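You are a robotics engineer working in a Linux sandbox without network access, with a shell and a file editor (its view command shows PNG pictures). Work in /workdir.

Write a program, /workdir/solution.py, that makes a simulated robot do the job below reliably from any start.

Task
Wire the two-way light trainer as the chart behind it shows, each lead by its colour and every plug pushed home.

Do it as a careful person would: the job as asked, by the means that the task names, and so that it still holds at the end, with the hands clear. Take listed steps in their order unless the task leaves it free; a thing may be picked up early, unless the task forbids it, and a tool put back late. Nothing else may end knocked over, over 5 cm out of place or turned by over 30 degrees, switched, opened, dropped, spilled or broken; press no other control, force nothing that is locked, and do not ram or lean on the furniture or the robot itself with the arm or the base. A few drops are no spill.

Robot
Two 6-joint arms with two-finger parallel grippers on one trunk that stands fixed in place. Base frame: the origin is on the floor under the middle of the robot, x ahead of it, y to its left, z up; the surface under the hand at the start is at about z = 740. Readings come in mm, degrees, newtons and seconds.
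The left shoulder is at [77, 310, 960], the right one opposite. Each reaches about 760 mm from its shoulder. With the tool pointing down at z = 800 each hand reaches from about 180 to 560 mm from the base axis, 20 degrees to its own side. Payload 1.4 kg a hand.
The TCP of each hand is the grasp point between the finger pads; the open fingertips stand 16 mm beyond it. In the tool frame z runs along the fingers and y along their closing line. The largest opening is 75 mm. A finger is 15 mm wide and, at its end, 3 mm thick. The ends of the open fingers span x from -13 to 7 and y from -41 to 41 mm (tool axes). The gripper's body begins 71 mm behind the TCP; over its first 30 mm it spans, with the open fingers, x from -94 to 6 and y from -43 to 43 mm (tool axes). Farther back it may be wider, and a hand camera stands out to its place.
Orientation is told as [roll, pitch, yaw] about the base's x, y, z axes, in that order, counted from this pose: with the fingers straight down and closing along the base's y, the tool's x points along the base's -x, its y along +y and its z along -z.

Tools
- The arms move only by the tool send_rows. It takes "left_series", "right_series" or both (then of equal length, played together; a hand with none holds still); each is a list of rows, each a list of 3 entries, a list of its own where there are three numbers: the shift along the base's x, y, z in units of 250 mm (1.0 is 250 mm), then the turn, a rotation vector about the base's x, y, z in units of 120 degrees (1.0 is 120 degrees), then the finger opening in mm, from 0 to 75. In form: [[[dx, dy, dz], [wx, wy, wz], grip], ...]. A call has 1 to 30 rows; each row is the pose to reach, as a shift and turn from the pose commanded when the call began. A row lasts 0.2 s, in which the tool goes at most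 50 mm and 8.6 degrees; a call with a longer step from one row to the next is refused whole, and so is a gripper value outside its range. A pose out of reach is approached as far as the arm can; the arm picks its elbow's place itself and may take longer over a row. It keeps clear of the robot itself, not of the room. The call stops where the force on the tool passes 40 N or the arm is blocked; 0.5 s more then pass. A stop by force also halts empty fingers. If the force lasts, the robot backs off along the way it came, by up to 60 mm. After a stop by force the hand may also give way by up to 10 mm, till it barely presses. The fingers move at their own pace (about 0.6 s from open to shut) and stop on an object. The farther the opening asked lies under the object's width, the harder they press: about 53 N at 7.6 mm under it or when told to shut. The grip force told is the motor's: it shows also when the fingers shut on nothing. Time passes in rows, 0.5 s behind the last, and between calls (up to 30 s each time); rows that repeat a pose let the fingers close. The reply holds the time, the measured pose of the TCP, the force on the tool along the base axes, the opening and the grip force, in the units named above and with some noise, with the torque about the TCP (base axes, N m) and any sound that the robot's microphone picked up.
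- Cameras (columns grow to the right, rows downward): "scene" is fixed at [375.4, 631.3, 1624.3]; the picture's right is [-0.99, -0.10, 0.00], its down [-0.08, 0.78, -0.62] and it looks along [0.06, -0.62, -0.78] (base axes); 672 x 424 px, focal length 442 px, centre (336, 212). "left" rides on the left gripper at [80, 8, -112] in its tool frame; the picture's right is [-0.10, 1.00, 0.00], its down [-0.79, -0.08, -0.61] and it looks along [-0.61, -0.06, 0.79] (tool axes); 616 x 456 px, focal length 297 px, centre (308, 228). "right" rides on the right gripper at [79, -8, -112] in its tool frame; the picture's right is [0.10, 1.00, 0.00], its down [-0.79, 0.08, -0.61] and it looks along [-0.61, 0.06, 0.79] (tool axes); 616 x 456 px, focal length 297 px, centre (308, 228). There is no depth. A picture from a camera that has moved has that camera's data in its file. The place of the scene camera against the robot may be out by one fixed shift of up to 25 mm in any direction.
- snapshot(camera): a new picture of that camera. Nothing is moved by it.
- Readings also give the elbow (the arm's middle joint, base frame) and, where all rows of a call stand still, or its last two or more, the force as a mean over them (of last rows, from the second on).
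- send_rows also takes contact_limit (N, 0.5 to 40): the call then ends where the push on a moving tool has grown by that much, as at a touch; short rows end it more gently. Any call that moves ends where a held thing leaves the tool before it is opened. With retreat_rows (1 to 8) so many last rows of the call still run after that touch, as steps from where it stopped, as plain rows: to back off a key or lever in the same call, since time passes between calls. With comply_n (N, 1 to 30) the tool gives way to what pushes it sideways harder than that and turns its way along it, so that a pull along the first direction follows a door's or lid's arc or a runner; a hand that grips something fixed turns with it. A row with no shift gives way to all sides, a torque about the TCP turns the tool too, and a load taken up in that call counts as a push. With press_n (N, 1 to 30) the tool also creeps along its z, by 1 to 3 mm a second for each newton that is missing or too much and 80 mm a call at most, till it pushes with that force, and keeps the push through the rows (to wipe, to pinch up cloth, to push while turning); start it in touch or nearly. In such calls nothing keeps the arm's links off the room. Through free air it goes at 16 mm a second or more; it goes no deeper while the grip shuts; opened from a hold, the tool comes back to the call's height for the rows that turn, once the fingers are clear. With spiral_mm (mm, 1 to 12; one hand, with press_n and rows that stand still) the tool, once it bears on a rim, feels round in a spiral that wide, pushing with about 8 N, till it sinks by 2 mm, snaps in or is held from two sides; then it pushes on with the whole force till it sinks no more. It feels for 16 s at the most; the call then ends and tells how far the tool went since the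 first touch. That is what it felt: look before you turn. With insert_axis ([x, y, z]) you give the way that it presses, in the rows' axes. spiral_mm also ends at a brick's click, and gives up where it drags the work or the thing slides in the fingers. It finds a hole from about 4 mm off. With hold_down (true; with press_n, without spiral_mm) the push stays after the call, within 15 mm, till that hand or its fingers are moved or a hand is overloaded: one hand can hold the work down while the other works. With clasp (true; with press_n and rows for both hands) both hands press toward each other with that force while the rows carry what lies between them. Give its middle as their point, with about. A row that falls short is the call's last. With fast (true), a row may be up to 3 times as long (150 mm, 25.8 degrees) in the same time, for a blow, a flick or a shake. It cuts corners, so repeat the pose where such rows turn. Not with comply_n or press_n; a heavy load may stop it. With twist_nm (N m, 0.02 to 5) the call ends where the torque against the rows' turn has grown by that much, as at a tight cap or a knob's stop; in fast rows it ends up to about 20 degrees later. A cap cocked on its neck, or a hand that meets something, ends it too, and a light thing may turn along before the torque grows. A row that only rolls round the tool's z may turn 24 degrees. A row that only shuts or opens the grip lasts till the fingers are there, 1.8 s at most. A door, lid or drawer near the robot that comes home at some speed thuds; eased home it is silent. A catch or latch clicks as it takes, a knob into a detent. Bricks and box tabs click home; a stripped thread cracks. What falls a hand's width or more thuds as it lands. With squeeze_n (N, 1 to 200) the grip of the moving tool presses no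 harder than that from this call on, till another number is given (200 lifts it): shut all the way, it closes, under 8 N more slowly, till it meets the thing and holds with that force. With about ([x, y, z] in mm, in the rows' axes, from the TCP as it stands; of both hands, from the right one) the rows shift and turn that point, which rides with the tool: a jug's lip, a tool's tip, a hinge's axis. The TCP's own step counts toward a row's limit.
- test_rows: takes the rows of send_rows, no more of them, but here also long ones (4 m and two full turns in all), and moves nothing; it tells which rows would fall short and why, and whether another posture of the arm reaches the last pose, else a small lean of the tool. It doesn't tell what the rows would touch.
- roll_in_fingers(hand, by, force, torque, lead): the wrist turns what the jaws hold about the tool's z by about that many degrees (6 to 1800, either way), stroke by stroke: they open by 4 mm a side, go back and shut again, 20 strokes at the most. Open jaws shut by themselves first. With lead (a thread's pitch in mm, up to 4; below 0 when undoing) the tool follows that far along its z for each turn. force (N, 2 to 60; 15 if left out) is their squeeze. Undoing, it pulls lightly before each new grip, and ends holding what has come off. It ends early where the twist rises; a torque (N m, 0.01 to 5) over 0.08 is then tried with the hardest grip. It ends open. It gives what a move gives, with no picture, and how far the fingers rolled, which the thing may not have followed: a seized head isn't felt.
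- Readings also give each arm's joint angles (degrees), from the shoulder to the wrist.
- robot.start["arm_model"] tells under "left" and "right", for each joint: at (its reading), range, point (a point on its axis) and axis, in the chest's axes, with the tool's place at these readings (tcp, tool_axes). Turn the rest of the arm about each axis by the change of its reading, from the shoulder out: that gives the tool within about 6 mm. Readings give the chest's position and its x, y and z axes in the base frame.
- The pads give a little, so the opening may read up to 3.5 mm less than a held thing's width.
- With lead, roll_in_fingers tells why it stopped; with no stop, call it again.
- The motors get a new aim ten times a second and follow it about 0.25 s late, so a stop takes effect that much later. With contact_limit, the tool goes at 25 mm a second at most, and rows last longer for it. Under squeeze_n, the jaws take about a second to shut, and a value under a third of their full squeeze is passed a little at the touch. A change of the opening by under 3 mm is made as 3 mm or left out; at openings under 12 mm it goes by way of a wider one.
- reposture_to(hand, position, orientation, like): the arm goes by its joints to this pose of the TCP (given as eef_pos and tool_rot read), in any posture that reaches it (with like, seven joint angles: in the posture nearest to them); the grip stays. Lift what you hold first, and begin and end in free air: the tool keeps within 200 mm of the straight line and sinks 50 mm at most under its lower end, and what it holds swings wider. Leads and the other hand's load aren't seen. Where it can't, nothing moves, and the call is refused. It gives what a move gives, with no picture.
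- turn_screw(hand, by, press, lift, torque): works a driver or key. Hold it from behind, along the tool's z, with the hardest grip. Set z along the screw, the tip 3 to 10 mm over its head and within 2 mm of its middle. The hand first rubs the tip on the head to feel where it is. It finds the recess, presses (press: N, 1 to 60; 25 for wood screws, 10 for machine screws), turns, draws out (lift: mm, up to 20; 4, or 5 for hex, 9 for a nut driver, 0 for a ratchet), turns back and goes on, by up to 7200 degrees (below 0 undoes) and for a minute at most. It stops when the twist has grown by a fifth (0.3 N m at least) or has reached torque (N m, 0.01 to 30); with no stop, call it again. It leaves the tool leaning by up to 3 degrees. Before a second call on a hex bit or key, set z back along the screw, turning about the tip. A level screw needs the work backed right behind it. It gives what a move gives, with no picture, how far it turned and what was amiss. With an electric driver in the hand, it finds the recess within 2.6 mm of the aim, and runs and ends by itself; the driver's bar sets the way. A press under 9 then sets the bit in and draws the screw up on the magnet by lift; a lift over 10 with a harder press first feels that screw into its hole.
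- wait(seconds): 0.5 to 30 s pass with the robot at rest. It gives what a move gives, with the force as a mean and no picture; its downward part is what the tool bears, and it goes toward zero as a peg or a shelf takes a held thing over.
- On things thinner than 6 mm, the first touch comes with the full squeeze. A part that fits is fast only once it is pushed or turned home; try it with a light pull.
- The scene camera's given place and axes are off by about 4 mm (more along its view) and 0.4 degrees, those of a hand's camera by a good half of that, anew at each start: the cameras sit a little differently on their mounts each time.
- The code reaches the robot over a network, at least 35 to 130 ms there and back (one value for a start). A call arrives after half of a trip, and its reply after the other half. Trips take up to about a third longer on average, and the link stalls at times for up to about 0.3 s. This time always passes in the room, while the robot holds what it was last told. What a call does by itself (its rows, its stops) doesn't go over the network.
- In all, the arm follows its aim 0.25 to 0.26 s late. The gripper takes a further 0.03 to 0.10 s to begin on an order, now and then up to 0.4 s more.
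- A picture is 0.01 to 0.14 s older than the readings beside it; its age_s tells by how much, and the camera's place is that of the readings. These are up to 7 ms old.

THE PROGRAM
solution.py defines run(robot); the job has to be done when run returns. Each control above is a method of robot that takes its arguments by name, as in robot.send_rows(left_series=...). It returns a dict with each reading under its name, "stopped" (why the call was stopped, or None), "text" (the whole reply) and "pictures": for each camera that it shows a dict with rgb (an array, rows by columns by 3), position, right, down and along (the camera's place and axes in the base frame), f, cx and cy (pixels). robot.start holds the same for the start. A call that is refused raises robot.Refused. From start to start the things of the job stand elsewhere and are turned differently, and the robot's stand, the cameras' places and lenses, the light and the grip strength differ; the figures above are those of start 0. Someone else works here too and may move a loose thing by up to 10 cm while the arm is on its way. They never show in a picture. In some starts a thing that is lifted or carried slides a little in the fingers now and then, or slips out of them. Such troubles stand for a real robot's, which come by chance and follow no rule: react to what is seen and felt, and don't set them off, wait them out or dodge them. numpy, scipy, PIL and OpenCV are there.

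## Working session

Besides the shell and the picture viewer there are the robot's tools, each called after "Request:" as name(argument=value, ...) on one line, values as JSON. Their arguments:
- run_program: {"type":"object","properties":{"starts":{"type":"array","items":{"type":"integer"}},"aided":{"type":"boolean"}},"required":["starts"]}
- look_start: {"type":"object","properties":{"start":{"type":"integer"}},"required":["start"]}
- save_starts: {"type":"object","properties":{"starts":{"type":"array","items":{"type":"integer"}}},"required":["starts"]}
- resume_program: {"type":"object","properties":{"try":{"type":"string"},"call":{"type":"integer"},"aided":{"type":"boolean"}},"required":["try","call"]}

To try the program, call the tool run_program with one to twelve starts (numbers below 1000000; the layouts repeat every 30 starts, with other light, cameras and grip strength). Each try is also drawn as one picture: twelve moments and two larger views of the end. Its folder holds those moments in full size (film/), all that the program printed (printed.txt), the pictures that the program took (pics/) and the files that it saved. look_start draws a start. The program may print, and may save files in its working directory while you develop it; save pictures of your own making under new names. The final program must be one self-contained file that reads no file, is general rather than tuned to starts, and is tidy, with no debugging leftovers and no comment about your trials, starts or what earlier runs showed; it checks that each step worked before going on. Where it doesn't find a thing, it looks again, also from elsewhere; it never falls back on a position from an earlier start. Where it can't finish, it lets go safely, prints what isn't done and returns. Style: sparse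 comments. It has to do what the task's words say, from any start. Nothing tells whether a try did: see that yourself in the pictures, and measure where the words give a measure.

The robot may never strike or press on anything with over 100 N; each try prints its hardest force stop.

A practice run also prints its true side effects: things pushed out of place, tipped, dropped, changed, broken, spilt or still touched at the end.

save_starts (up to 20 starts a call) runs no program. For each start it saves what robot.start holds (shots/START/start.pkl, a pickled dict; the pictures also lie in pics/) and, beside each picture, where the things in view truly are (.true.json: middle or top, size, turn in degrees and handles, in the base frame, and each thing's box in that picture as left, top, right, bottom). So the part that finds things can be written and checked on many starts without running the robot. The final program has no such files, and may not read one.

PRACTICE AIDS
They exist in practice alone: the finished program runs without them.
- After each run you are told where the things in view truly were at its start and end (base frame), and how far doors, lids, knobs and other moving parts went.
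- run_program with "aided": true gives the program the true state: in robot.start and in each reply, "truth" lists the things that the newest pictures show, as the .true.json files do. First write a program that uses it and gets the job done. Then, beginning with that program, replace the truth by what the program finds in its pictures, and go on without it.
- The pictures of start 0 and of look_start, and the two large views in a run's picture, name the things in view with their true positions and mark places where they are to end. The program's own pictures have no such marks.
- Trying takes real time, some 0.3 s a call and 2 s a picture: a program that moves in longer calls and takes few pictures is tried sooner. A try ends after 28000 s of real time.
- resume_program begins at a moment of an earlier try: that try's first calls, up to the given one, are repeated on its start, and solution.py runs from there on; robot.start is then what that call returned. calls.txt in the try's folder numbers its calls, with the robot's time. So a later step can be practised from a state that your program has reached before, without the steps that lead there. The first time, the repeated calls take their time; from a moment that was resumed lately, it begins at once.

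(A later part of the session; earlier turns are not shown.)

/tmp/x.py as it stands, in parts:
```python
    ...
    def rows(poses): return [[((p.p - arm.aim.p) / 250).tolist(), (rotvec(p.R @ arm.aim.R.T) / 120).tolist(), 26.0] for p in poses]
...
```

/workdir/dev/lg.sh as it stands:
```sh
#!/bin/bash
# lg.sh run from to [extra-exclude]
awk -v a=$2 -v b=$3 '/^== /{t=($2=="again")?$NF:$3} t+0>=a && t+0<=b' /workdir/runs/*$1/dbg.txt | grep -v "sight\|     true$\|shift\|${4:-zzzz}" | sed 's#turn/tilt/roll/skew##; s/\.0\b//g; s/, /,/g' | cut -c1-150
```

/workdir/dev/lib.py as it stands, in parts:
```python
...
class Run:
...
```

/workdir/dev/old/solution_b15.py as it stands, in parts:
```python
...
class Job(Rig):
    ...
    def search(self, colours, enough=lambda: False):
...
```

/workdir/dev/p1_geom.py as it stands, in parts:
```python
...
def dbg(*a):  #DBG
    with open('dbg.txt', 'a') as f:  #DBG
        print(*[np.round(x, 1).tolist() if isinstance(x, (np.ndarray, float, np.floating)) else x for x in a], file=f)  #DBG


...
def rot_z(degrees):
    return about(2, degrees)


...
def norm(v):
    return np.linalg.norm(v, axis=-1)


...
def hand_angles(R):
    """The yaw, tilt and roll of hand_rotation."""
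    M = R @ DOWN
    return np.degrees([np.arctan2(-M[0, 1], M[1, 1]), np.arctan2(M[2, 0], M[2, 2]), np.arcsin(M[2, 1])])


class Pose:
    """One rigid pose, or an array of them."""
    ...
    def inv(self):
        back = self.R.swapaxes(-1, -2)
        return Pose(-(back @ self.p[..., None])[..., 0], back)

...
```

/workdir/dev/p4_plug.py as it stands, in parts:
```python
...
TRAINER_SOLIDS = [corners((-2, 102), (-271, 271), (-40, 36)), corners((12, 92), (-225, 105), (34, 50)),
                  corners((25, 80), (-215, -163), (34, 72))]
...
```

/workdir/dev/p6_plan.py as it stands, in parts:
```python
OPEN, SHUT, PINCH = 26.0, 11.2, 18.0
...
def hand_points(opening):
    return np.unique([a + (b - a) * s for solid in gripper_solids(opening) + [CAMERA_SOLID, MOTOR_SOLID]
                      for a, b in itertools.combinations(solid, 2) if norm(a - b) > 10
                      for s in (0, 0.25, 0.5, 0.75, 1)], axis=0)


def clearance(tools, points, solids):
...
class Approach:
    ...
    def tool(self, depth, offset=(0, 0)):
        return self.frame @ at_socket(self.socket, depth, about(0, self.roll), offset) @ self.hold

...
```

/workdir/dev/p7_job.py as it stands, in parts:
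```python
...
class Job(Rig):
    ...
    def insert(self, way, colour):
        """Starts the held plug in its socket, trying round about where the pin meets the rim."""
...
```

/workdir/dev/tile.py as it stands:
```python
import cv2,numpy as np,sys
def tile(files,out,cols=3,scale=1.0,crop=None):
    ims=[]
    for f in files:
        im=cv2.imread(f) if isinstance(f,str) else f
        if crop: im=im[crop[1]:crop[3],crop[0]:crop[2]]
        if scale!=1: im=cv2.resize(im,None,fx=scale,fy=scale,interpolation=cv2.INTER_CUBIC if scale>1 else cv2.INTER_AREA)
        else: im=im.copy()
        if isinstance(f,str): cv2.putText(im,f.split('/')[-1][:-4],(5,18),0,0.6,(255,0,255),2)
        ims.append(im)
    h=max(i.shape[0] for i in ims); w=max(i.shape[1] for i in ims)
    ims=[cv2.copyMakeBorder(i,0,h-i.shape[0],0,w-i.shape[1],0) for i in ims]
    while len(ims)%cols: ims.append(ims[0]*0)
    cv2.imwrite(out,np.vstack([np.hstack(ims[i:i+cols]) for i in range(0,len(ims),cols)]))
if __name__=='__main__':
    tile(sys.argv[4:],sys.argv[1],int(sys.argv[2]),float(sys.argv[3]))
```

Request:
run_program(starts=[0,1,2,4,5,7,9,14,17,27], aided=true)

```text
start 0: the program ran to its end; ended at 1006 s after 607 calls; force stops 0; side effects: none; picture: runs/023_start0/film.png
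truly, at the start (base frame, mm): brown patch lead middle [591.0, 377.0, 743.0]; brown plug middle [645.0, 285.0, 746.0], turned -162.0 degrees; brown plug middle [601.0, 272.0, 746.0], turned -162.0 degrees; black patch lead middle [707.0, -410.0, 743.0]; black plug middle [631.0, -336.0, 746.0], turned 33.0 degrees; black plug middle [670.0, -311.0, 746.0], turned 33.0 degrees; grey patch lead middle [441.0, 335.0, 743.0]; grey plug middle [451.0, 230.0, 746.0], turned 173.0 degrees; grey plug middle [405.0, 235.0, 746.0], turned 173.0 degrees; orange patch lead middle [432.0, -529.0, 743.0]; orange plug middle [429.0, -424.0, 746.0], turned -11.0 degrees; orange plug middle [474.0, -432.0, 746.0], turned -11.0 degrees; blue patch lead middle [347.0, -427.0, 742.0]; blue plug middle [360.0, -273.0, 746.0], turned -13.0 degrees; blue plug middle [404.0, -283.0, 746.0], turned -13.0 degrees; green patch lead middle [366.0, 242.0, 742.0]
truly, at the end (base frame, mm): brown patch lead middle [362.0, 56.0, 765.0]; brown plug middle [463.0, 83.0, 780.0], turned -90.0 degrees; brown plug middle [463.0, 29.0, 780.0], turned -90.0 degrees; black patch lead middle [365.0, -51.0, 760.0]; black plug middle [463.0, -7.0, 780.0], turned -90.0 degrees; black plug middle [463.0, -97.0, 780.0], turned -90.0 degrees; grey patch lead middle [372.0, -85.0, 764.0]; grey plug middle [462.0, -133.0, 780.0], turned -90.0 degrees; grey plug middle [463.0, -43.0, 780.0], turned -90.0 degrees; orange patch lead middle [363.0, -198.0, 771.0]; orange plug middle [463.0, -223.0, 780.0], turned 90.0 degrees; orange plug middle [463.0, -169.0, 780.0], turned -90.0 degrees; blue patch lead middle [355.0, -68.0, 757.0]; blue plug middle [463.0, 119.0, 780.0], turned -90.0 degrees; blue plug middle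 [463.0, -259.0, 780.0], turned -90.0 degrees; green patch lead middle [355.0, -69.0, 759.0]
All plugs are home.

start 1: the program ran to its end; ended at 1142 s after 705 calls; force stops 0; side effects: none; picture: runs/023_start1/film.png
truly, at the start (base frame, mm): brown patch lead middle [626.0, 291.0, 743.0]; brown plug middle [628.0, 186.0, 746.0], turned 169.0 degrees; brown plug middle [583.0, 195.0, 746.0], turned 169.0 degrees; black patch lead middle [624.0, -629.0, 743.0]; black plug middle [563.0, -542.0, 746.0], turned 22.0 degrees; black plug middle [605.0, -525.0, 746.0], turned 22.0 degrees; grey patch lead middle [554.0, 257.0, 743.0]; grey plug middle [533.0, 153.0, 746.0], turned 156.0 degrees; grey plug middle [491.0, 172.0, 746.0], turned 156.0 degrees; orange patch lead middle [537.0, -571.0, 743.0]; orange plug middle [501.0, -476.0, 746.0], turned 16.0 degrees; orange plug middle [545.0, -463.0, 746.0], turned 16.0 degrees; blue patch lead middle [458.0, -474.0, 742.0]; blue plug middle [398.0, -331.0, 746.0], turned 14.0 degrees; blue plug middle [442.0, -320.0, 746.0], turned 14.0 degrees; green patch lead middle [419.0, 51.0, 742.0]
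truly, at the end (base frame, mm): brown patch lead middle [412.0, -44.0, 764.0]; brown plug middle [513.0, -17.0, 780.0], turned -90.0 degrees; brown plug middle [513.0, -71.0, 780.0], turned -90.0 degrees; black patch lead middle [415.0, -152.0, 761.0]; black plug middle [513.0, -107.0, 780.0], turned -90.0 degrees; black plug middle [513.0, -197.0, 780.0], turned -90.0 degrees; grey patch lead middle [425.0, -198.0, 763.0]; grey plug middle [513.0, -233.0, 780.0], turned -90.0 degrees; grey plug middle [513.0, -143.0, 780.0], turned -90.0 degrees; orange patch lead middle [414.0, -283.0, 764.0]; orange plug middle [513.0, -269.0, 780.0], turned -90.0 degrees; orange plug middle [513.0, -323.0, 780.0], turned -90.0 degrees; blue patch lead middle [405.0, -170.0, 757.0]; blue plug middle [513.0, 19.0, 780.0], turned -90.0 degrees; blue plug middle [513.0, -359.0, 780.0], turned -90.0 degrees; green patch lead middle [406.0, -171.0, 759.0]
All plugs are home.

start 2: the program ran to its end; ended at 1251 s after 784 calls; force stops 0; side effects: tw black lead b is still touched; picture: runs/023_start2/film.png
truly, at the start (base frame, mm): brown patch lead middle [714.0, 418.0, 743.0]; brown plug middle [721.0, 313.0, 746.0], turned 171.0 degrees; black patch lead middle [665.0, -444.0, 743.0]; black plug middle [659.0, -338.0, 746.0], turned -9.0 degrees; black plug middle [704.0, -346.0, 746.0], turned -9.0 degrees; grey patch lead middle [457.0, 354.0, 743.0]; grey plug middle [499.0, 257.0, 746.0], turned -169.0 degrees; grey plug middle [454.0, 248.0, 746.0], turned -169.0 degrees; orange patch lead middle [536.0, -492.0, 743.0]; orange plug middle [489.0, -397.0, 746.0], turned 14.0 degrees; orange plug middle [533.0, -386.0, 746.0], turned 14.0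 degrees; blue patch lead middle [425.0, -364.0, 742.0]; blue plug middle [369.0, -220.0, 746.0], turned 13.0 degrees; blue plug middle [414.0, -210.0, 746.0], turned 13.0 degrees; green patch lead middle [364.0, 319.0, 742.0]; green plug middle [433.0, 164.0, 746.0], turned -164.0 degrees
truly, at the end (base frame, mm): brown patch lead middle [412.0, 107.0, 762.0]; brown plug middle [513.0, 133.0, 780.0], turned -90.0 degrees; brown plug middle [512.0, 79.0, 780.0], turned -90.0 degrees; black patch lead middle [420.0, -19.0, 766.0]; black plug middle [513.0, -47.0, 780.0], turned -90.0 degrees; black plug middle [507.0, 43.0, 780.0], turned -90.0 degrees; grey patch lead middle [412.0, -42.0, 767.0]; grey plug middle [513.0, 7.0, 780.0], turned -90.0 degrees; grey plug middle [513.0, -83.0, 780.0], turned -90.0 degrees; orange patch lead middle [416.0, -150.0, 767.0]; orange plug middle [513.0, -173.0, 780.0], turned -118.0 degrees; orange plug middle [513.0, -119.0, 780.0], turned -90.0 degrees; blue patch lead middle [418.0, -22.0, 758.0]; blue plug middle [513.0, 169.0, 780.0], turned -90.0 degrees; blue plug middle [513.0, -209.0, 780.0], turned -90.0 degrees; green patch lead middle [426.0, -33.0, 755.0]
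TimeoutError
Not done: black to socket 5

start 4: the program ran to its end; ended at 1183 s after 744 calls; force stops 0; side effects: none; picture: runs/023_start4/film.png
truly, at the start (base frame, mm): brown patch lead middle [520.0, 260.0, 743.0]; brown plug middle [575.0, 171.0, 746.0], turned -159.0 degrees; brown plug middle [533.0, 155.0, 746.0], turned -167.0 degrees; black patch lead middle [628.0, -616.0, 743.0]; black plug middle [601.0, -513.0, 746.0], turned 2.0 degrees; black plug middle [647.0, -512.0, 746.0], turned 2.0 degrees; grey patch lead middle [465.0, 185.0, 744.0]; grey plug middle [452.0, 79.0, 746.0], turned 158.0 degrees; grey plug middle [407.0, 96.0, 746.0], turned 162.0 degrees; orange patch lead middle [456.0, -632.0, 743.0]; orange plug middle [409.0, -538.0, 746.0], turned 14.0 degrees; orange plug middle [454.0, -527.0, 746.0], turned 14.0 degrees; blue patch lead middle [321.0, -440.0, 742.0]; blue plug middle [376.0, -295.0, 746.0], turned -29.0 degrees; blue plug middle [416.0, -318.0, 746.0], turned -29.0 degrees; green patch lead middle [413.0, 131.0, 742.0]
truly, at the end (base frame, mm): brown patch lead middle [363.0, -44.0, 762.0]; brown plug middle [463.0, -17.0, 780.0], turned -90.0 degrees; brown plug middle [463.0, -71.0, 780.0], turned -90.0 degrees; black patch lead middle [421.0, -129.0, 780.0]; black plug middle [463.0, -107.0, 780.0], turned -90.0 degrees; black plug middle [463.0, -197.0, 780.0], turned 90.0 degrees; grey patch lead middle [379.0, -207.0, 765.0]; grey plug middle [463.0, -233.0, 780.0], turned -90.0 degrees; grey plug middle [461.0, -143.0, 780.0], turned -90.0 degrees; orange patch lead middle [365.0, -297.0, 767.0]; orange plug middle [462.0, -323.0, 780.0], turned 180.0 degrees;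 orange plug middle [463.0, -269.0, 780.0], turned -90.0 degrees; blue patch lead middle [357.0, -169.0, 754.0]; blue plug middle [463.0, 19.0, 780.0], turned -90.0 degrees; blue plug middle [463.0, -359.0, 780.0], turned -90.0 degrees; green patch lead middle [358.0, -171.0, 754.0]
All plugs are home.

start 5: the program ran to its end; ended at 987 s after 618 calls; force stops 2, the hardest at 40 N; side effects: none; picture: runs/023_start5/film.png
truly, at the start (base frame, mm): brown patch lead middle [484.0, 402.0, 743.0]; brown plug middle [521.0, 303.0, 746.0], turned -147.0 degrees; black patch lead middle [569.0, -442.0, 743.0]; black plug middle [519.0, -348.0, 746.0], turned 15.0 degrees; black plug middle [564.0, -336.0, 746.0], turned 15.0 degrees; grey patch lead middle [384.0, 319.0, 744.0]; grey plug middle [404.0, 215.0, 746.0], turned 178.0 degrees; grey plug middle [358.0, 218.0, 746.0], turned 178.0 degrees; orange patch lead middle [495.0, -449.0, 743.0]; orange plug middle [427.0, -368.0, 746.0], turned 27.0 degrees; orange plug middle [468.0, -347.0, 746.0], turned 27.0 degrees; blue patch lead middle [355.0, -350.0, 742.0]; blue plug middle [384.0, -198.0, 746.0], turned -19.0 degrees; blue plug middle [428.0, -213.0, 746.0], turned -19.0 degrees; green patch lead middle [403.0, 314.0, 742.0]; green plug middle [434.0, 147.0, 746.0], turned -177.0 degrees
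truly, at the end (base frame, mm): brown patch lead middle [362.0, 106.0, 764.0]; brown plug middle [463.0, 133.0, 780.0], turned -90.0 degrees; brown plug middle [463.0, 79.0, 780.0], turned -90.0 degrees; black patch lead middle [363.0, -7.0, 771.0]; black plug middle [463.0, -47.0, 780.0], turned 90.0 degrees; black plug middle [462.0, 43.0, 780.0], turned -90.0 degrees; grey patch lead middle [367.0, -40.0, 769.0]; grey plug middle [463.0, -83.0, 780.0], turned -122.0 degrees; grey plug middle [463.0, 7.0, 780.0], turned -90.0 degrees; orange patch lead middle [365.0, -148.0, 767.0]; orange plug middle [462.0, -173.0, 780.0], turned -119.0 degrees; orange plug middle [463.0, -119.0, 780.0], turned -90.0 degrees; blue patch lead middle [356.0, -20.0, 755.0]; blue plug middle [462.0, 169.0, 780.0], turned -90.0 degrees; blue plug middle [463.0, -209.0, 780.0], turned -90.0 degrees; green patch lead middle [364.0, -23.0, 758.0]
All plugs are home.

start 7: the program ran to its end; ended at 1198 s after 753 calls; force stops 0; side effects: none; picture: runs/023_start7/film.png
truly, at the start (base frame, mm): brown patch lead middle [639.0, 460.0, 743.0]; brown plug middle [640.0, 355.0, 746.0], turned 168.0 degrees; brown plug middle [595.0, 364.0, 746.0], turned 168.0 degrees; black patch lead middle [537.0, -435.0, 743.0]; black plug middle [500.0, -336.0, 746.0], turned 8.0 degrees; black plug middle [545.0, -329.0, 746.0], turned 8.0 degrees; grey patch lead middle [446.0, 441.0, 743.0]; grey plug middle [481.0, 341.0, 746.0], turned -173.0 degrees; grey plug middle [436.0, 336.0, 746.0], turned -173.0 degrees; orange patch lead middle [373.0, -404.0, 743.0]; orange plug middle [372.0, -298.0, 746.0], turned -12.0 degrees; orange plug middle [417.0, -309.0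, 746.0], turned -11.0 degrees; blue patch lead middle [368.0, -364.0, 743.0]; blue plug middle [388.0, -210.0, 746.0], turned -15.0 degrees; blue plug middle [433.0, -223.0, 746.0], turned -16.0 degrees; green patch lead middle [392.0, 398.0, 742.0]
truly, at the end (base frame, mm): brown patch lead middle [369.0, 150.0, 761.0]; brown plug middle [462.0, 129.0, 780.0], turned -90.0 degrees; black patch lead middle [363.0, 48.0, 763.0]; black plug middle [463.0, 93.0, 780.0], turned -90.0 degrees; black plug middle [463.0, 3.0, 780.0], turned -90.0 degrees; grey patch lead middle [362.0, 12.0, 764.0]; grey plug middle [463.0, 57.0, 780.0], turned -90.0 degrees; grey plug middle [462.0, -33.0, 780.0], turned -90.0 degrees; orange patch lead middle [363.0, -99.0, 770.0]; orange plug middle [463.0, -123.0, 780.0], turned 90.0 degrees; orange plug middle [463.0, -69.0, 780.0], turned -90.0 degrees; blue patch lead middle [356.0, 28.0, 755.0]; blue plug middle [463.0, -159.0, 780.0], turned -90.0 degrees; green patch lead middle [363.0, 26.0, 752.0]; green plug middle [463.0, -195.0, 780.0], turned -90.0 degrees; brown banded coil middle [380.0, 594.0, 766.0], turned -90.0 degrees
All plugs are home.

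start 9: the program ran to its end; ended at 1251 s after 797 calls; force stops 1, the hardest at 40 N; side effects: tw orange lead b is still touched; picture: runs/023_start9/film.png
truly, at the start (base frame, mm): brown patch lead middle [573.0, 340.0, 744.0]; brown plug middle [607.0, 234.0, 746.0], turned -171.0 degrees; brown plug middle [569.0, 243.0, 746.0], turned -166.0 degrees; black patch lead middle [543.0, -560.0, 743.0]; black plug middle [583.0, -462.0, 746.0], turned -35.0 degrees; black plug middle [620.0, -488.0, 746.0], turned -35.0 degrees; grey patch lead middle [518.0, 332.0, 744.0]; grey plug middle [517.0, 232.0, 746.0], turned 166.0 degrees; grey plug middle [479.0, 230.0, 746.0], turned 170.0 degrees; orange patch lead middle [452.0, -582.0, 743.0]; orange plug middle [415.0, -484.0, 746.0], turned 8.0 degrees; orange plug middle [461.0, -477.0, 746.0], turned 8.0 degrees; blue patch lead middle [443.0, -334.0, 742.0]; blue plug middle [408.0, -190.0, 746.0], turned 18.0 degrees; blue plug middle [452.0, -176.0, 746.0], turned 18.0 degrees; green patch lead middle [397.0, 237.0, 742.0]
truly, at the end (base frame, mm): brown patch lead middle [362.0, 7.0, 766.0]; brown plug middle [463.0, -21.0, 780.0], turned 90.0 degrees; brown plug middle [463.0, 33.0, 780.0], turned 90.0 degrees; black patch lead middle [371.0, -89.0, 765.0]; black plug middle [463.0, -147.0, 780.0], turned -90.0 degrees; black plug middle [463.0, -57.0, 780.0], turned 49.0 degrees; grey patch lead middle [368.0, -141.0, 766.0]; grey plug middle [463.0, -183.0, 780.0], turned 21.0 degrees; grey plug middle [462.0, -93.0, 780.0], turned -90.0 degrees; orange patch lead middle [334.0, -215.0, 766.0]; orange plug middle [329.0, -321.0, 746.0], turned 137.0 degrees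; orange plug middle [452.0, -219.0, 781.0], turned -90.0 degrees; blue patch lead middle [356.0, -124.0, 757.0]; blue plug middle [463.0, 69.0, 780.0], turned -90.0 degrees; blue plug middle [462.0, -309.0, 780.0], turned -90.0 degrees; green patch lead middle [369.0, -123.0, 757.0]
TimeoutError
Not done: orange to socket 9, orange to socket 10

start 14: the program ran to its end; ended at 996 s after 642 calls; force stops 0; side effects: none; picture: runs/023_start14/film.png
truly, at the start (base frame, mm): brown patch lead middle [666.0, 442.0, 743.0]; brown plug middle [655.0, 337.0, 746.0], turned 161.0 degrees; brown plug middle [612.0, 351.0, 746.0], turned 161.0 degrees; black patch lead middle [644.0, -457.0, 743.0]; black plug middle [643.0, -351.0, 746.0], turned -12.0 degrees; black plug middle [688.0, -361.0, 746.0], turned -12.0 degrees; grey patch lead middle [569.0, 385.0, 743.0]; grey plug middle [607.0, 287.0, 746.0], turned -172.0 degrees; grey plug middle [561.0, 280.0, 746.0], turned -172.0 degrees; orange patch lead middle [554.0, -424.0, 745.0]; orange plug middle [491.0, -340.0, 746.0], turned 25.0 degrees; orange plug middle [533.0, -319.0, 746.0], turned 24.0 degrees; blue patch lead middle [532.0, -388.0, 743.0]; blue plug middle [430.0, -271.0, 746.0], turned 34.0 degrees; blue plug middle [469.0, -246.0, 746.0], turned 34.0 degrees; green patch lead middle [439.0, 305.0, 742.0]
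truly, at the end (base frame, mm): brown patch lead middle [412.0, 106.0, 762.0]; brown plug middle [512.0, 133.0, 780.0], turned -90.0 degrees; brown plug middle [513.0, 79.0, 780.0], turned -90.0 degrees; black patch lead middle [413.0, -1.0, 764.0]; black plug middle [513.0, 43.0, 780.0], turned -90.0 degrees; black plug middle [513.0, -47.0, 780.0], turned -90.0 degrees; grey patch lead middle [413.0, -34.0, 775.0]; grey plug middle [513.0, -83.0, 780.0], turned -90.0 degrees; grey plug middle [513.0, 7.0, 780.0], turned 90.0 degrees; orange patch lead middle [412.0, -143.0, 767.0]; orange plug middle [512.0, -119.0, 780.0], turned -90.0 degrees; orange plug middle [512.0, -173.0, 780.0], turned -90.0 degrees; blue patch lead middle [409.0, -17.0, 758.0]; blue plug middle [513.0, 169.0, 780.0], turned -90.0 degrees; blue plug middle [513.0, -209.0, 780.0], turned -90.0 degrees; green patch lead middle [406.0, -19.0, 758.0]
All plugs are home.

start 17: the program ran to its end; ended at 1086 s after 741 calls; force stops 1, the hardest at 40 N; side effects: none; picture: runs/023_start17/film.png
truly, at the start (base frame, mm): brown patch lead middle [743.0, -177.0, 743.0]; brown plug middle [691.0, -269.0, 746.0], turned 138.0 degrees; brown plug middle [657.0, -238.0, 746.0], turned 138.0 degrees; black patch lead middle [151.0, -754.0, 743.0]; black plug middle [211.0, -667.0, 746.0], turned -48.0 degrees; black plug middle [242.0, -702.0, 746.0], turned -48.0 degrees; grey patch lead middle [623.0, -79.0, 743.0]; grey plug middle [627.0, -185.0, 746.0], turned 169.0 degrees; grey plug middle [581.0, -176.0, 746.0], turned 169.0 degrees; orange patch lead middle [82.0, -694.0, 743.0]; orange plug middle [148.0, -613.0, 746.0], turned -52.0 degrees; orange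 plug middle [177.0, -649.0, 746.0], turned -52.0 degrees; blue patch lead middle [175.0, -515.0, 742.0]; blue plug middle [271.0, -393.0, 746.0], turned -47.0 degrees; blue plug middle [302.0, -426.0, 746.0], turned -47.0 degrees; green patch lead middle [622.0, -143.0, 745.0]
truly, at the end (base frame, mm): brown patch lead middle [743.0, -177.0, 743.0]; brown plug middle [691.0, -269.0, 746.0], turned 138.0 degrees; brown plug middle [657.0, -238.0, 746.0], turned 138.0 degrees; black patch lead middle [326.0, -330.0, 762.0]; black plug middle [428.0, -368.0, 780.0], turned -135.0 degrees; black plug middle [365.0, -431.0, 780.0], turned -135.0 degrees; grey patch lead middle [309.0, -245.0, 742.0]; grey plug middle [375.0, -325.0, 746.0], turned -149.0 degrees; grey plug middle [364.0, -332.0, 746.0], turned -140.0 degrees; orange patch lead middle [216.0, -440.0, 767.0]; orange plug middle [309.0, -477.0, 779.0], turned -137.0 degrees; orange plug middle [269.0, -514.0, 780.0], turned 121.0 degrees; blue patch lead middle [339.0, -347.0, 763.0]; blue plug middle [518.0, -278.0, 780.0], turned -135.0 degrees; blue plug middle [247.0, -543.0, 780.0], turned -135.0 degrees; green patch lead middle [324.0, -374.0, 760.0]
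Not done: blue to socket 11, brown to socket 3, brown to socket 4, grey to socket 6, grey to socket 8, orange to socket 9, orange to socket 10

start 27: the program ran to its end; ended at 1250 s after 769 calls; force stops 0; side effects: tw orange lead b is still touched; picture: runs/023_start27/film.png
truly, at the start (base frame, mm): brown patch lead middle [677.0, 391.0, 743.0]; brown plug middle [704.0, 288.0, 746.0], turned -178.0 degrees; brown plug middle [658.0, 287.0, 746.0], turned -178.0 degrees; black patch lead middle [707.0, -405.0, 743.0]; black plug middle [644.0, -320.0, 746.0], turned 24.0 degrees; black plug middle [686.0, -301.0, 746.0], turned 24.0 degrees; grey patch lead middle [428.0, 378.0, 743.0]; grey plug middle [465.0, 279.0, 746.0], turned -147.0 degrees; orange patch lead middle [543.0, -451.0, 743.0]; orange plug middle [467.0, -380.0, 746.0], turned 34.0 degrees; orange plug middle [505.0, -353.0, 746.0], turned 35.0 degrees; blue patch lead middle [392.0, -253.0, 742.0]; blue plug middle [388.0, -98.0, 746.0], turned -7.0 degrees; blue plug middle [434.0, -103.0, 746.0], turned -7.0 degrees; green patch lead middle [396.0, 220.0, 742.0]; green plug middle [417.0, 51.0, 746.0], turned 180.0 degrees
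truly, at the end (base frame, mm): brown patch lead middle [412.0, 106.0, 761.0]; brown plug middle [513.0, 133.0, 780.0], turned -90.0 degrees; brown plug middle [513.0, 79.0, 780.0], turned -90.0 degrees; black patch lead middle [419.0, 4.0, 768.0]; black plug middle [513.0, -47.0, 780.0], turned -90.0 degrees; black plug middle [513.0, 43.0, 780.0], turned 35.0 degrees; grey patch lead middle [413.0, -34.0, 786.0]; grey plug middle [513.0, -83.0, 780.0], turned -90.0 degrees; grey plug middle [513.0, 7.0, 780.0], turned 90.0 degrees; orange patch lead middle [513.0, -462.0, 752.0]; orange plug middle [466.0, -378.0, 746.0], turned 16.0 degrees; orange plug middle [502.0, -354.0, 778.0], turned 4.0 degrees; blue patch lead middle [408.0, -19.0, 754.0]; blue plug middle [513.0, 169.0, 780.0], turned -90.0 degrees; blue plug middle [513.0, -209.0, 780.0], turned -90.0 degrees; green patch lead middle [417.0, -24.0, 757.0]
TimeoutError
Not done: orange to socket 9, orange to socket 10
```

```bash
cd /workdir/dev; cat > summ.py <<'E'
import re,glob,sys
SH={'the lead is not where it was':'NOTTHERE','the fingers are empty':'EMPTY','the fingers stand on something':'STAND','a lead is caught':'CAUGHT','the hand is held back':'HELD','the pin does not find the socket':'NOPIN','the grip is not clean':'UNCLEAN','another cord is between the fingers':'STRAY','no plug within reach was found':'LOST','the plug has not gone in':'NOTIN','there is more than the cord between the fingers':'FAT'}
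for f in sorted(glob.glob('/workdir/runs/%s*/dbg.txt'%sys.argv[1]),key=lambda f:int(f.split('start')[1].split('/')[0])):
    if len(sys.argv)>2 and f.split('start')[1].split('/')[0] not in sys.argv[2:]: continue
    out=''; last=None
    for l in open(f):
        w=l.split()
        if l.startswith('== again'): out+=f' again{w[2]}'
        elif l.startswith('== '): out+=(f' |{w[1][:3]}' if w[1]!=last else '')+f' {float(w[2]):.0f}'; last=w[1]
        elif l.startswith(' plan'): out+=f's{w[2]}{w[3][0]}'
        elif l.startswith(' tug'): out+='t'
        elif l.startswith('  grip') and float(w[1])<6.5 and float(w[1])>1.2: out+='T'
        elif l.startswith('  rest'): out+='R'
        elif l.startswith('   met'): out+='.'
        elif l.startswith('   push'): push=w[1][:2]+('*' if w[-1]=='True' else '?')
        elif l.startswith('   eased'): out+=push
        elif l.startswith('  SETBACK'): m=l[10:].strip(); out+='!'+SH.get(m,m[:25])
        elif l.startswith('  !! short'): out+='~'
        elif l.startswith('END'): out+=' '+l.strip().split('MB')[0]
    print(f.split('/')[-2][4:]+':',out)
E
python3 summ.py 023
```

```text
start0:  |gre 59s11lR 103s11r.17* 149s0l.22* |blu 199s1r.17* 252s10r.17* |bla 295s6rtR 359s6r.26* 442s4r.29? again422* |gre 530s5l.22* 610s7r.26* |bro 665s3l.29? again317* 773s2l.17* |ora 818s8r.24? again817* 912s9r.23? again917* END 1005.6 [] 
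start1:  |gre 60s11r.23? again1117* 130s0l.26? again017* |blu 200s1r.29? again126* 300s10r.17* |bla 342s6rt!a pose is out of reach 395s6rtR 478s6r.26? again617* 570s4r.25? again430* |gre 656s5l.22* 731s7r.23? again717* |bro 804s3l.17* 883s2r.27? again226* |ora 969s8r.23? again817* 1063s9r.23? again917* END 1142.0 [] 
start2:  |gre 58s11r..22* 122s0l.22* |blu 168s1rR 212s1l.25? again122* 293s10r.17* |bla 336s6r.17* 416s4rR!STRAY 456s4ltT!CAUGHT 487s4ltT!CAUGHT 515s4lt!NOTTHERE 546s4lt!NOTTHERE 590s4lt!NOTTHERE 623s4l!NOTTHERE 660s4lt!NOTTHERE |gre 701s7l.22* 778s5r.28? again517* |bro 860s3lt..22* 940s2l.22* |ora 983s8r.25? again830* 1088s9r.17* |bla 1148s4rtT!CAUGHT 1178s4r.... END 1250.8 [4] 
start4:  |blu 61s1r.17* 109s10r.17* |gre 148s11lR 193s11r.17* 243s0l.17* |bla 304s6rR!CAUGHT 360s6r.24? again617* 488s4rT!EMPTY 510s4r....26? again417* |gre 616s7r!STAND 655s5l.30? 748s7r.23? again717* |bro 822s3l..30? again322* 952s2r.29? again217* |ora 1032s8r.23? again817* 1127s9r.17* END 1182.5 [] 
start5:  |gre 56s11lR 91s11r.23* 144s0l.17* |blu 187s1rR!CAUGHT 218s1rtT 248s1l.24? again117* 335s10r.24* |bla 384s4r.22* 458s6l.30? again617* |gre 532s5l.29? again517* 632s7l.30? again717* |bro 709s3l.26* 784s2l.17* |ora 828s8r.25? again817* 924s9r.17* END 987.2 [] 
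start7:  |gre 58s11l.30? again1122* 153s0l.22* |blu 195s1rR 240s1l.24? again117* 318s10r.25? again1017* |bla 385s6r.17* 457s4l.27? again417* |gre 526s7l....17* 626s5r.30? again530* |bro 714s3l.26? again3!the plug has left its soc 814s3l.17* 876s2l.25? again2!the plug has left its soc 934s2lt.25? again226* |ora 1018s8r.27? again817* 1108s9r.26? again917* END 1198.3 [] 
start9:  |blu 78s1r.22* 134s10r.17* |gre 174s11rR!STRAY 204s11r.23? again1122* 283s0lt!EMPTY 307s0ltT 332s0l....26? again022* |bla 434s6r.17* 514s4rR!HELD 543s4ltT!CAUGHT 568s4rtT 612tT 671s4r.28? again422* |gre 749s5l.22* 843s7r.24? again722* |bro 916s3ltT 944s3l!STAND 968s3ltT 996s3l....30? again330? 1132s2l.17* again322* |ora 1196s8r END 1250.8 [8, 9] 
start14:  |gre 55s11lR 94s11r.17* 136s0l.17* |blu 178s1rR 219s1l.22* 277s10r..17* |bla 327s6rR!CAUGHT 368s4r.17* 437s6l.17* |gre 481s7lR!the hand does not come in 557s7r.26? again717* 664s5r.28? again517* |bro 745s3l..22* 827s2l.17* |ora 868s8r.17* 933s9r.22* END 995.8 [] 
start17:  |blu 35s1r.30? again122* 112s10rR 140s10r.22?!no arm reaches the socket |gre 191s11rR 234s11r~~~~~!the hand does not come in 256s11rtR 294s11r.23? again1125? 377s0rtT again1122* 422s0rR!STRAY 451s0r!NOTTHERE 458s0r.17* |bla 501s6r.25? again617* 599s4r.17* |gre 642t!LOST |bro 660t!LOST |ora 667s8r.22?!no arm reaches the socket 739s9rR!no arm reaches the socket 773s9r..........R!NOPIN!no arm reaches the socket 908s9rR!no arm reaches the socket 942s9r.22?!no arm reaches the socket!no arm reaches the socket |gre 997t!LOST |bro 1024t!LOST |gre 1038t!LOST |bro 1067t!LOST END 1085.8 [2, 3, 5, 7, 8, 9, 10] 
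start27:  |gre 55s11rR 95s11r.23? again1126* 163s0l.23? again0!the plug has left its soc 244s0l.22* |blu 304s1ltT 332s1l.23? again122* 422s10r.17* |bla 468s6r..22* 570s4lR!STRAY 609s4lR!UNCLEAN 643tT!CAUGHT 688s4l.27? again426* |gre 763s7l.30? again7!the plug has left its soc 856s7r.26? again722* 972s5l.27? again517* |bro 1040s3l.27? again326* 1150s2l.24? again226* |ora 1226s8r END 1250.3 [8, 9] 
```

```bash
cd /workdir/dev; cat > /tmp/st.py <<'E'
import re,glob,sys
v=lambda s:[[float(x) for x in m.split(',')] for m in re.findall(r'\[([-0-9., e]+)\]',s)]
for f in sorted(glob.glob('/workdir/runs/%s*/dbg.txt'%sys.argv[1])):
    if f.split('start')[1].split('/')[0] not in sys.argv[2:]: continue
    print(f.split('/')[-2]); row=''
    for l in open(f):
        w=l.split()
        if l.startswith(' plan'): row=f'{w[1][:3]}{w[2]}{w[3][0]} t{float(w[-4]):.0f}'
        elif l.startswith('== again'): row='      again'
        elif l.startswith('   hold'): h=v(l)[0]; hh=f' h{h[2]:.0f}'
        elif l.startswith('  seen'): 
            m=re.search(r'\], (-?\d+), (\d+)\)',l); row+=f' true{m.group(1)},{m.group(2)}' if m else ''
        elif l.startswith('   tried'): t=v(l); row+=f' try{t[0][0]:.0f}'
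        elif l.startswith('   push'): t=v(l); row+=f" {t[0][0]:.0f},{t[0][1]:.0f},{t[0][2]:.0f}@{-t[1][0]:.0f}{'*' if w[-1]=='True' else ''}"
        elif l.startswith('   eased'): print('  ',row,'e%.0f'%v(l)[0][0])
E
python3 /tmp/st.py 023 1 7 27
```

```text
023_start1
   gre11r t25 try16 17,1,2@20 18,1,2@22 19,1,2@27 19,1,2@28 e12
         again 20,2,2@20* e17
   gre0l t25 try16 20,2,1@18 21,2,1@24 22,3,1@33 23,3,1@33 e14
         again 18,4,0@18* e15
   blu1r t25 true1,91 try16 18,-4,-0@18 20,-5,0@23 22,-6,0@28 24,-6,1@28 e13
         again 14,4,-2@19 15,4,-2@24 19,5,-1@26* e13
   blu10r t34 true1,90 try15 22,0,2@14* e18
   bla6r t25 true1,88 try19 21,-2,2@14 23,-2,2@23 24,-3,3@26 24,-3,3@24 e17
         again 23,-4,2@16* e19
   bla4r t25 true1,91 try15 18,-3,2@16 20,-4,2@27 21,-4,2@28 21,-4,2@30 e13
         again 17,4,-2@17 18,6,-2@21 21,6,-2@27 25,7,-1@27* e14
   gre5l t34 true1,90 try16 22,4,1@13 26,6,0@22* e16
   gre7r t25 true1,91 try14 16,-2,1@19 17,-2,2@25 17,-2,2@25 17,-2,2@25 e11
         again 20,-4,3@18* e16
   bro3l t25 true1,91 try16 23,4,1@17* e16
   bro2r t25 true1,91 try15 17,-4,1@19 18,-4,1@23 19,-5,1@30 20,-6,2@28 e11
         again 16,4,1@18 18,5,1@22 22,6,1@26* e14
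   ora8r t25 true1,91 try14 16,-2,2@19 17,-2,2@24 18,-2,2@24 18,-2,2@24 e12
         again 19,-3,3@17* e15
   ora9r t25 true0,91 try16 18,-1,1@15 21,-1,2@22 21,-1,2@25 21,-1,2@24 e15
         again 19,0,2@20* e15
023_start27
   gre11r t25 true1,89 try15 18,-1,2@16 19,-2,2@21 19,-2,2@26 20,-2,3@21 e13
         again 15,-4,2@21 18,-4,2@23 20,-4,3@25* e15
   gre0l t25 true76,89 try13 15,1,2@15 16,1,2@22 16,1,2@23 16,1,2@22 e7
   gre0l t25 true0,89 try23 25,-0,-0@13 30,-0,-0@21* e23
   blu1l t25 true0,89 try19 22,0,-1@17 23,0,-0@21 24,0,-1@26 24,0,-1@26 e17
         again 22,2,4@17 25,2,5@16* e22
   blu10r t34 true0,91 try15 21,-2,2@14* e17
   bla6r t25 true0,93 try0 try13 20,-4,2@15 22,-5,2@19* e16
   bla4l t25 true-64,90 try18 21,1,0@16 23,2,0@22 24,2,1@27 24,2,1@26 e16
         again 19,3,3@17 20,4,4@22 25,4,4@25* e18
   gre7l t34 true0,87 try15 17,5,-0@18 19,6,-0@24 20,7,-0@25 22,8,1@25 e11
   gre7r t25 true0,91 try13 14,-4,1@20 15,-4,1@24 16,-5,2@28 16,-5,2@29 e9
         again 19,3,1@16 24,4,1@20* e18
   gre5l t25 true-180,88 try21 25,2,-2@18 26,2,-1@21 27,3,-2@27 28,3,-1@27 e18
         again 22,4,1@14* e17
   bro3l t34 true0,87 try21 22,0,0@14 24,1,0@20 25,1,1@24 26,2,1@27 e18
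         again 19,3,1@16 21,4,2@19 26,4,2@21* e20
   bro2l t25 true0,87 try17 22,1,-1@16 23,1,-1@21 24,1,-0@22 24,1,-1@23 e17
         again 19,3,1@15 21,3,2@18 26,3,2@21* e20
023_start7
   gre11l t34 true0,96 try17 21,8,-4@18 23,10,-4@22 26,12,-3@22 27,14,-4@29 e13
         again 22,12,1@17 30,14,2@19* e18
   gre0l t34 try18 21,4,1@12 26,4,2@17* e21
   blu1l t25 true0,88 try17 20,4,1@16 22,4,1@20 22,5,1@25 22,5,1@25 e16
         again 21,6,4@17* e17
   blu10r t25 true0,92 try14 17,-1,2@16 19,-1,2@20 21,-1,2@24 21,-1,2@24 e14
         again 19,-4,2@17* e15
   bla6r t25 true0,90 try15 21,-4,2@16* e16
   bla4l t25 true0,91 try18 20,6,1@17 21,7,1@24 22,8,1@29 22,8,1@32 e14
         again 20,8,2@17* e16
   gre7l t25 true0,91 try9 try3 try3 try15 20,7,2@20* e15
   gre5r t25 true0,91 try13 15,-4,0@20 17,-5,1@23 18,-6,0@28 19,-7,1@32 e9
         again 17,8,2@19 19,9,2@23 20,10,3@28 25,11,3@31* e17
   bro3l t25 true0,114 try14 16,4,-0@15 18,4,-1@21 19,5,-2@24 20,5,-3@23 e12
   bro3l t25 true0,91 try19 22,5,1@18* e17
   bro2l t25 true-179,137 try19 21,2,1@15 22,3,1@19 23,4,1@23 23,3,2@23 e14
   bro2l t25 true0,79 try26 28,4,6@14 29,5,7@19 30,6,7@24 30,6,7@24 e23
         again 21,6,3@15 23,7,4@18 27,7,5@23* e21
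   ora8r t25 true0,91 try15 20,-3,2@18 20,-4,2@26 22,-4,3@27 22,-4,3@29 e14
         again 18,-5,1@15* e14
   ora9r t25 true180,91 try14 17,-2,2@16 21,-2,2@26 22,-2,3@28 22,-2,3@28 e14
         again 18,-4,3@19* e14
```

```bash
cd /workdir/dev; cat > /tmp/f.py <<'E'
import sys; sys.path.insert(0,'/workdir/dev')
from lib import *
import copy
H=hand_points(SHUT); rows=[]
for s in (0,1,2,4,5,7,9,14,27):
  r=Run(f'023_start{s}'); seq=[]; snap=False
  for k,e in r.log:
    if k=='snap': last=e; continue
    if e['by'][1]=='press' and e['by'][2]=='drive':
        seq.append(e); snap|='snap' in e['text']
    elif seq:
        a=copy.copy(r.arms[seq[0]['side']]); a.errors=last['errors']; T=Pose(last['place'][:3],rot_z(last['place'][3])).inv()
        if len(seq)>1:
          ease,push=T@a.tool(seq[-1]['q']),T@a.tool(seq[-2]['q'])
          rows.append((seq[0]['by'][0][:7],snap,hand_angles(ease.R)[1],*(hand_angles(push.R)-hand_angles(ease.R)),hand_angles(push.R)[0],ease.p[0],clearance(ease[None] if 0 else Pose(ease.p[None],ease.R[None]),H,TRAINER_SOLIDS)[0],norm(seq[-2]['F'])))
        seq=[]; snap=False
for by in ('plug_in','press_a'):
  for sn in (True,False):
    X=np.array([x[2:] for x in rows if x[0]==by and x[1]==sn],float); print(by,sn,len(X))
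    if len(X): print('  tilt dyaw dtilt droll yaw x room F\n',np.percentile(X,(10,50,90),0))
X=[(round(x[8]),x[1]) for x in rows if x[0]=='plug_in']
print({k:(sum(1 for a,b in X if a//2*2==k and b),sum(1 for a,b in X if a//2*2==k)) for k in range(-2,24,2)})
E
python3 /tmp/f.py
```

```text
plug_in True 54
  tilt dyaw dtilt droll yaw x room F
 [[ 24.1  -0.9   0.2  -0.2  -0.9 -25.4   3.5  16.7]
 [ 26.    0.3   0.4   0.1   0.2 -22.4   5.4  20.1]
 [ 33.8   0.8   0.7   0.6   0.8 -19.7  10.3  25.4]]
plug_in False 53
  tilt dyaw dtilt droll yaw x room F
 [[ 23.   -1.   -1.   -1.3  -0.9 -28.9   3.3  22.7]
 [ 25.1  -0.3  -0.2  -0.2  -0.2 -22.8   5.4  26.1]
 [ 27.4   1.    0.3   0.8   0.8 -20.6  10.7  32.5]]
press_a True 49
  tilt dyaw dtilt droll yaw x room F
 [[ 45.5  -0.7  -0.1  -0.2  -0.9 -29.4   8.5  17.5]
 [ 45.9   0.6   0.2   0.    0.4 -27.6  11.3  22.3]
 [ 46.4   1.    0.4   0.7   1.  -24.9  13.1  29. ]]
press_a False 1
  tilt dyaw dtilt droll yaw x room F
 [[ 46.1   1.3  -0.3   1.7   0.6 -28.7  12.3  33.4]
 [ 46.1   1.3  -0.3   1.7   0.6 -28.7  12.3  33.4]
 [ 46.1   1.3  -0.3   1.7   0.6 -28.7  12.3  33.4]]
{-2: (0, 0), 0: (1, 3), 2: (5, 11), 4: (22, 42), 6: (13, 26), 8: (5, 10), 10: (4, 8), 12: (4, 5), 14: (0, 0), 16: (0, 2), 18: (0, 0), 20: (0, 0), 22: (0, 0)}
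```

```bash
cd /workdir/dev; ./lg.sh 023_start2 410 600 "scan\|push\|eased\|crept\|lag" | head -48; grep -n "black" ../runs/023_start2/dbg.txt | awk '/scan/ && NF>3' | sed -n '7,22p' | cut -d: -f2- | cut -c1-140
```

```text
== black 416.2 [0,1,6,10,11]
 plan black 4 right 0 0 9.5 [-125.8,101.8] 65.2  0 25 0 0 True
  touch [-1.7,-1.4,1.7] gap 1.6 F [-1.2,-1.4,6.8]
  grip 11
  lifted 53 11 stray 47.1
  setback with plug: another cord is between the fingers
  rest 0.3 [-80,72,0]
  SETBACK another cord is between the fingers
== black 455.9 [0,1,6,10,11]
 plan black 4 left 0 0 44.20000076293945 [-82.9,81.7] 40.9  0 25 0 0 True
 tug 32.8 left [-148,15.2] [-136.7,-94.4] [-109.1,-4.3] 73
  touch [-0.5,0.1,1.4] gap 2.2 F [-0.5,0.1,6.4]
  grip 4.2
  !! caught [2.1,1.1,-1.9,-2.8,-3.7,0.7] F [-0.8,7.4,0.2]
  SETBACK a lead is caught
== black 487 [0,1,6,10,11]
 plan black 4 left 0 0 54.20000076293945 [-102.6,70.4] 57.4  0 25 0 0 True
 tug 35.7 right [-146.5,-12.4] [-106.5,-136.3] [-104.6,-42.1] 89
  touch [0,0.4,1.3] gap 1.8 F [-0.8,-1,5.3]
  grip 2.6
  !! caught [-2.8,0.1,2.4,7.3,7,-1.3] F [0.4,9.6,-0.3]
  SETBACK a lead is caught
== black 514.8 [0,1,6,10,11]
 plan black 4 left 0 0 86.0999984741211 [-137.3,-65.6] -130.9  0 25 0 0 True
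 tug 49.2 left [-66.9,116.2] [-167.2,4.9] [-90.5,120.6] 56.5
  SETBACK the lead is not where it was
== black 546.2 [0,1,6,10,11]
 plan black 4 left 0 0 84.80000305175781 [-137.5,-65] -131.1  0 25 0 0 True
 tug 58.2 right [-72.8,90.1] [-95.1,-122.3] [-56.1,35.5] 75.9
  SETBACK the lead is not where it was
== black 589.5 [0,1,6,10,11]
 plan black 4 left 0 0 88.5999984741211 [-139.6,-68.7] -130.2  0 25 0 0 True
 tug 64 left [-59.8,132.2] [-166.8,52.6] [-87.3,139.2] 47.1
  SETBACK the lead is not where it was
  scan 46 black 0.53/0.00@[136,-325,79] 0.43/0.00@[180,-332,80] true [147,-332,80] [192,-341,80]
  scan 47 black 0.62/0.00@[138,-332,78] true [147,-332,80] [192,-341,80]
  scan 48 black 0.66/0.00@[140,-327,79] true [147,-332,80] [192,-341,80]
  scan 51 black 0.61/0.22@[-126,102,65] 0.52/0.89@[-191,10,100] 0.31/0.39@[-153,50,-124] true [-103,115,-122]
  scan 52 black 0.56/0.31@[-125,102,64] true [-103,115,-122]
  scan 54 black true [-53,87,-151]
  scan 55 black true [-53,87,-151]
  scan 56 black 0.62/0.71@[-83,82,41] true [-53,87,-151]
  scan 58 black 0.45/0.50@[-103,70,57] true [-77,70,148]
  scan 60 black true [-63,46,80]
  scan 61 black 0.38/0.72@[-80,51,68] 0.34/0.59@[-137,-66,-131] true [-63,46,80]
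  scan 62 black true [-63,46,80]
  scan 63 black true [-63,46,80]
  scan 64 black true [-63,46,80]
  scan 65 black true [-63,46,80]
  scan 66 black true [-63,46,80]
```

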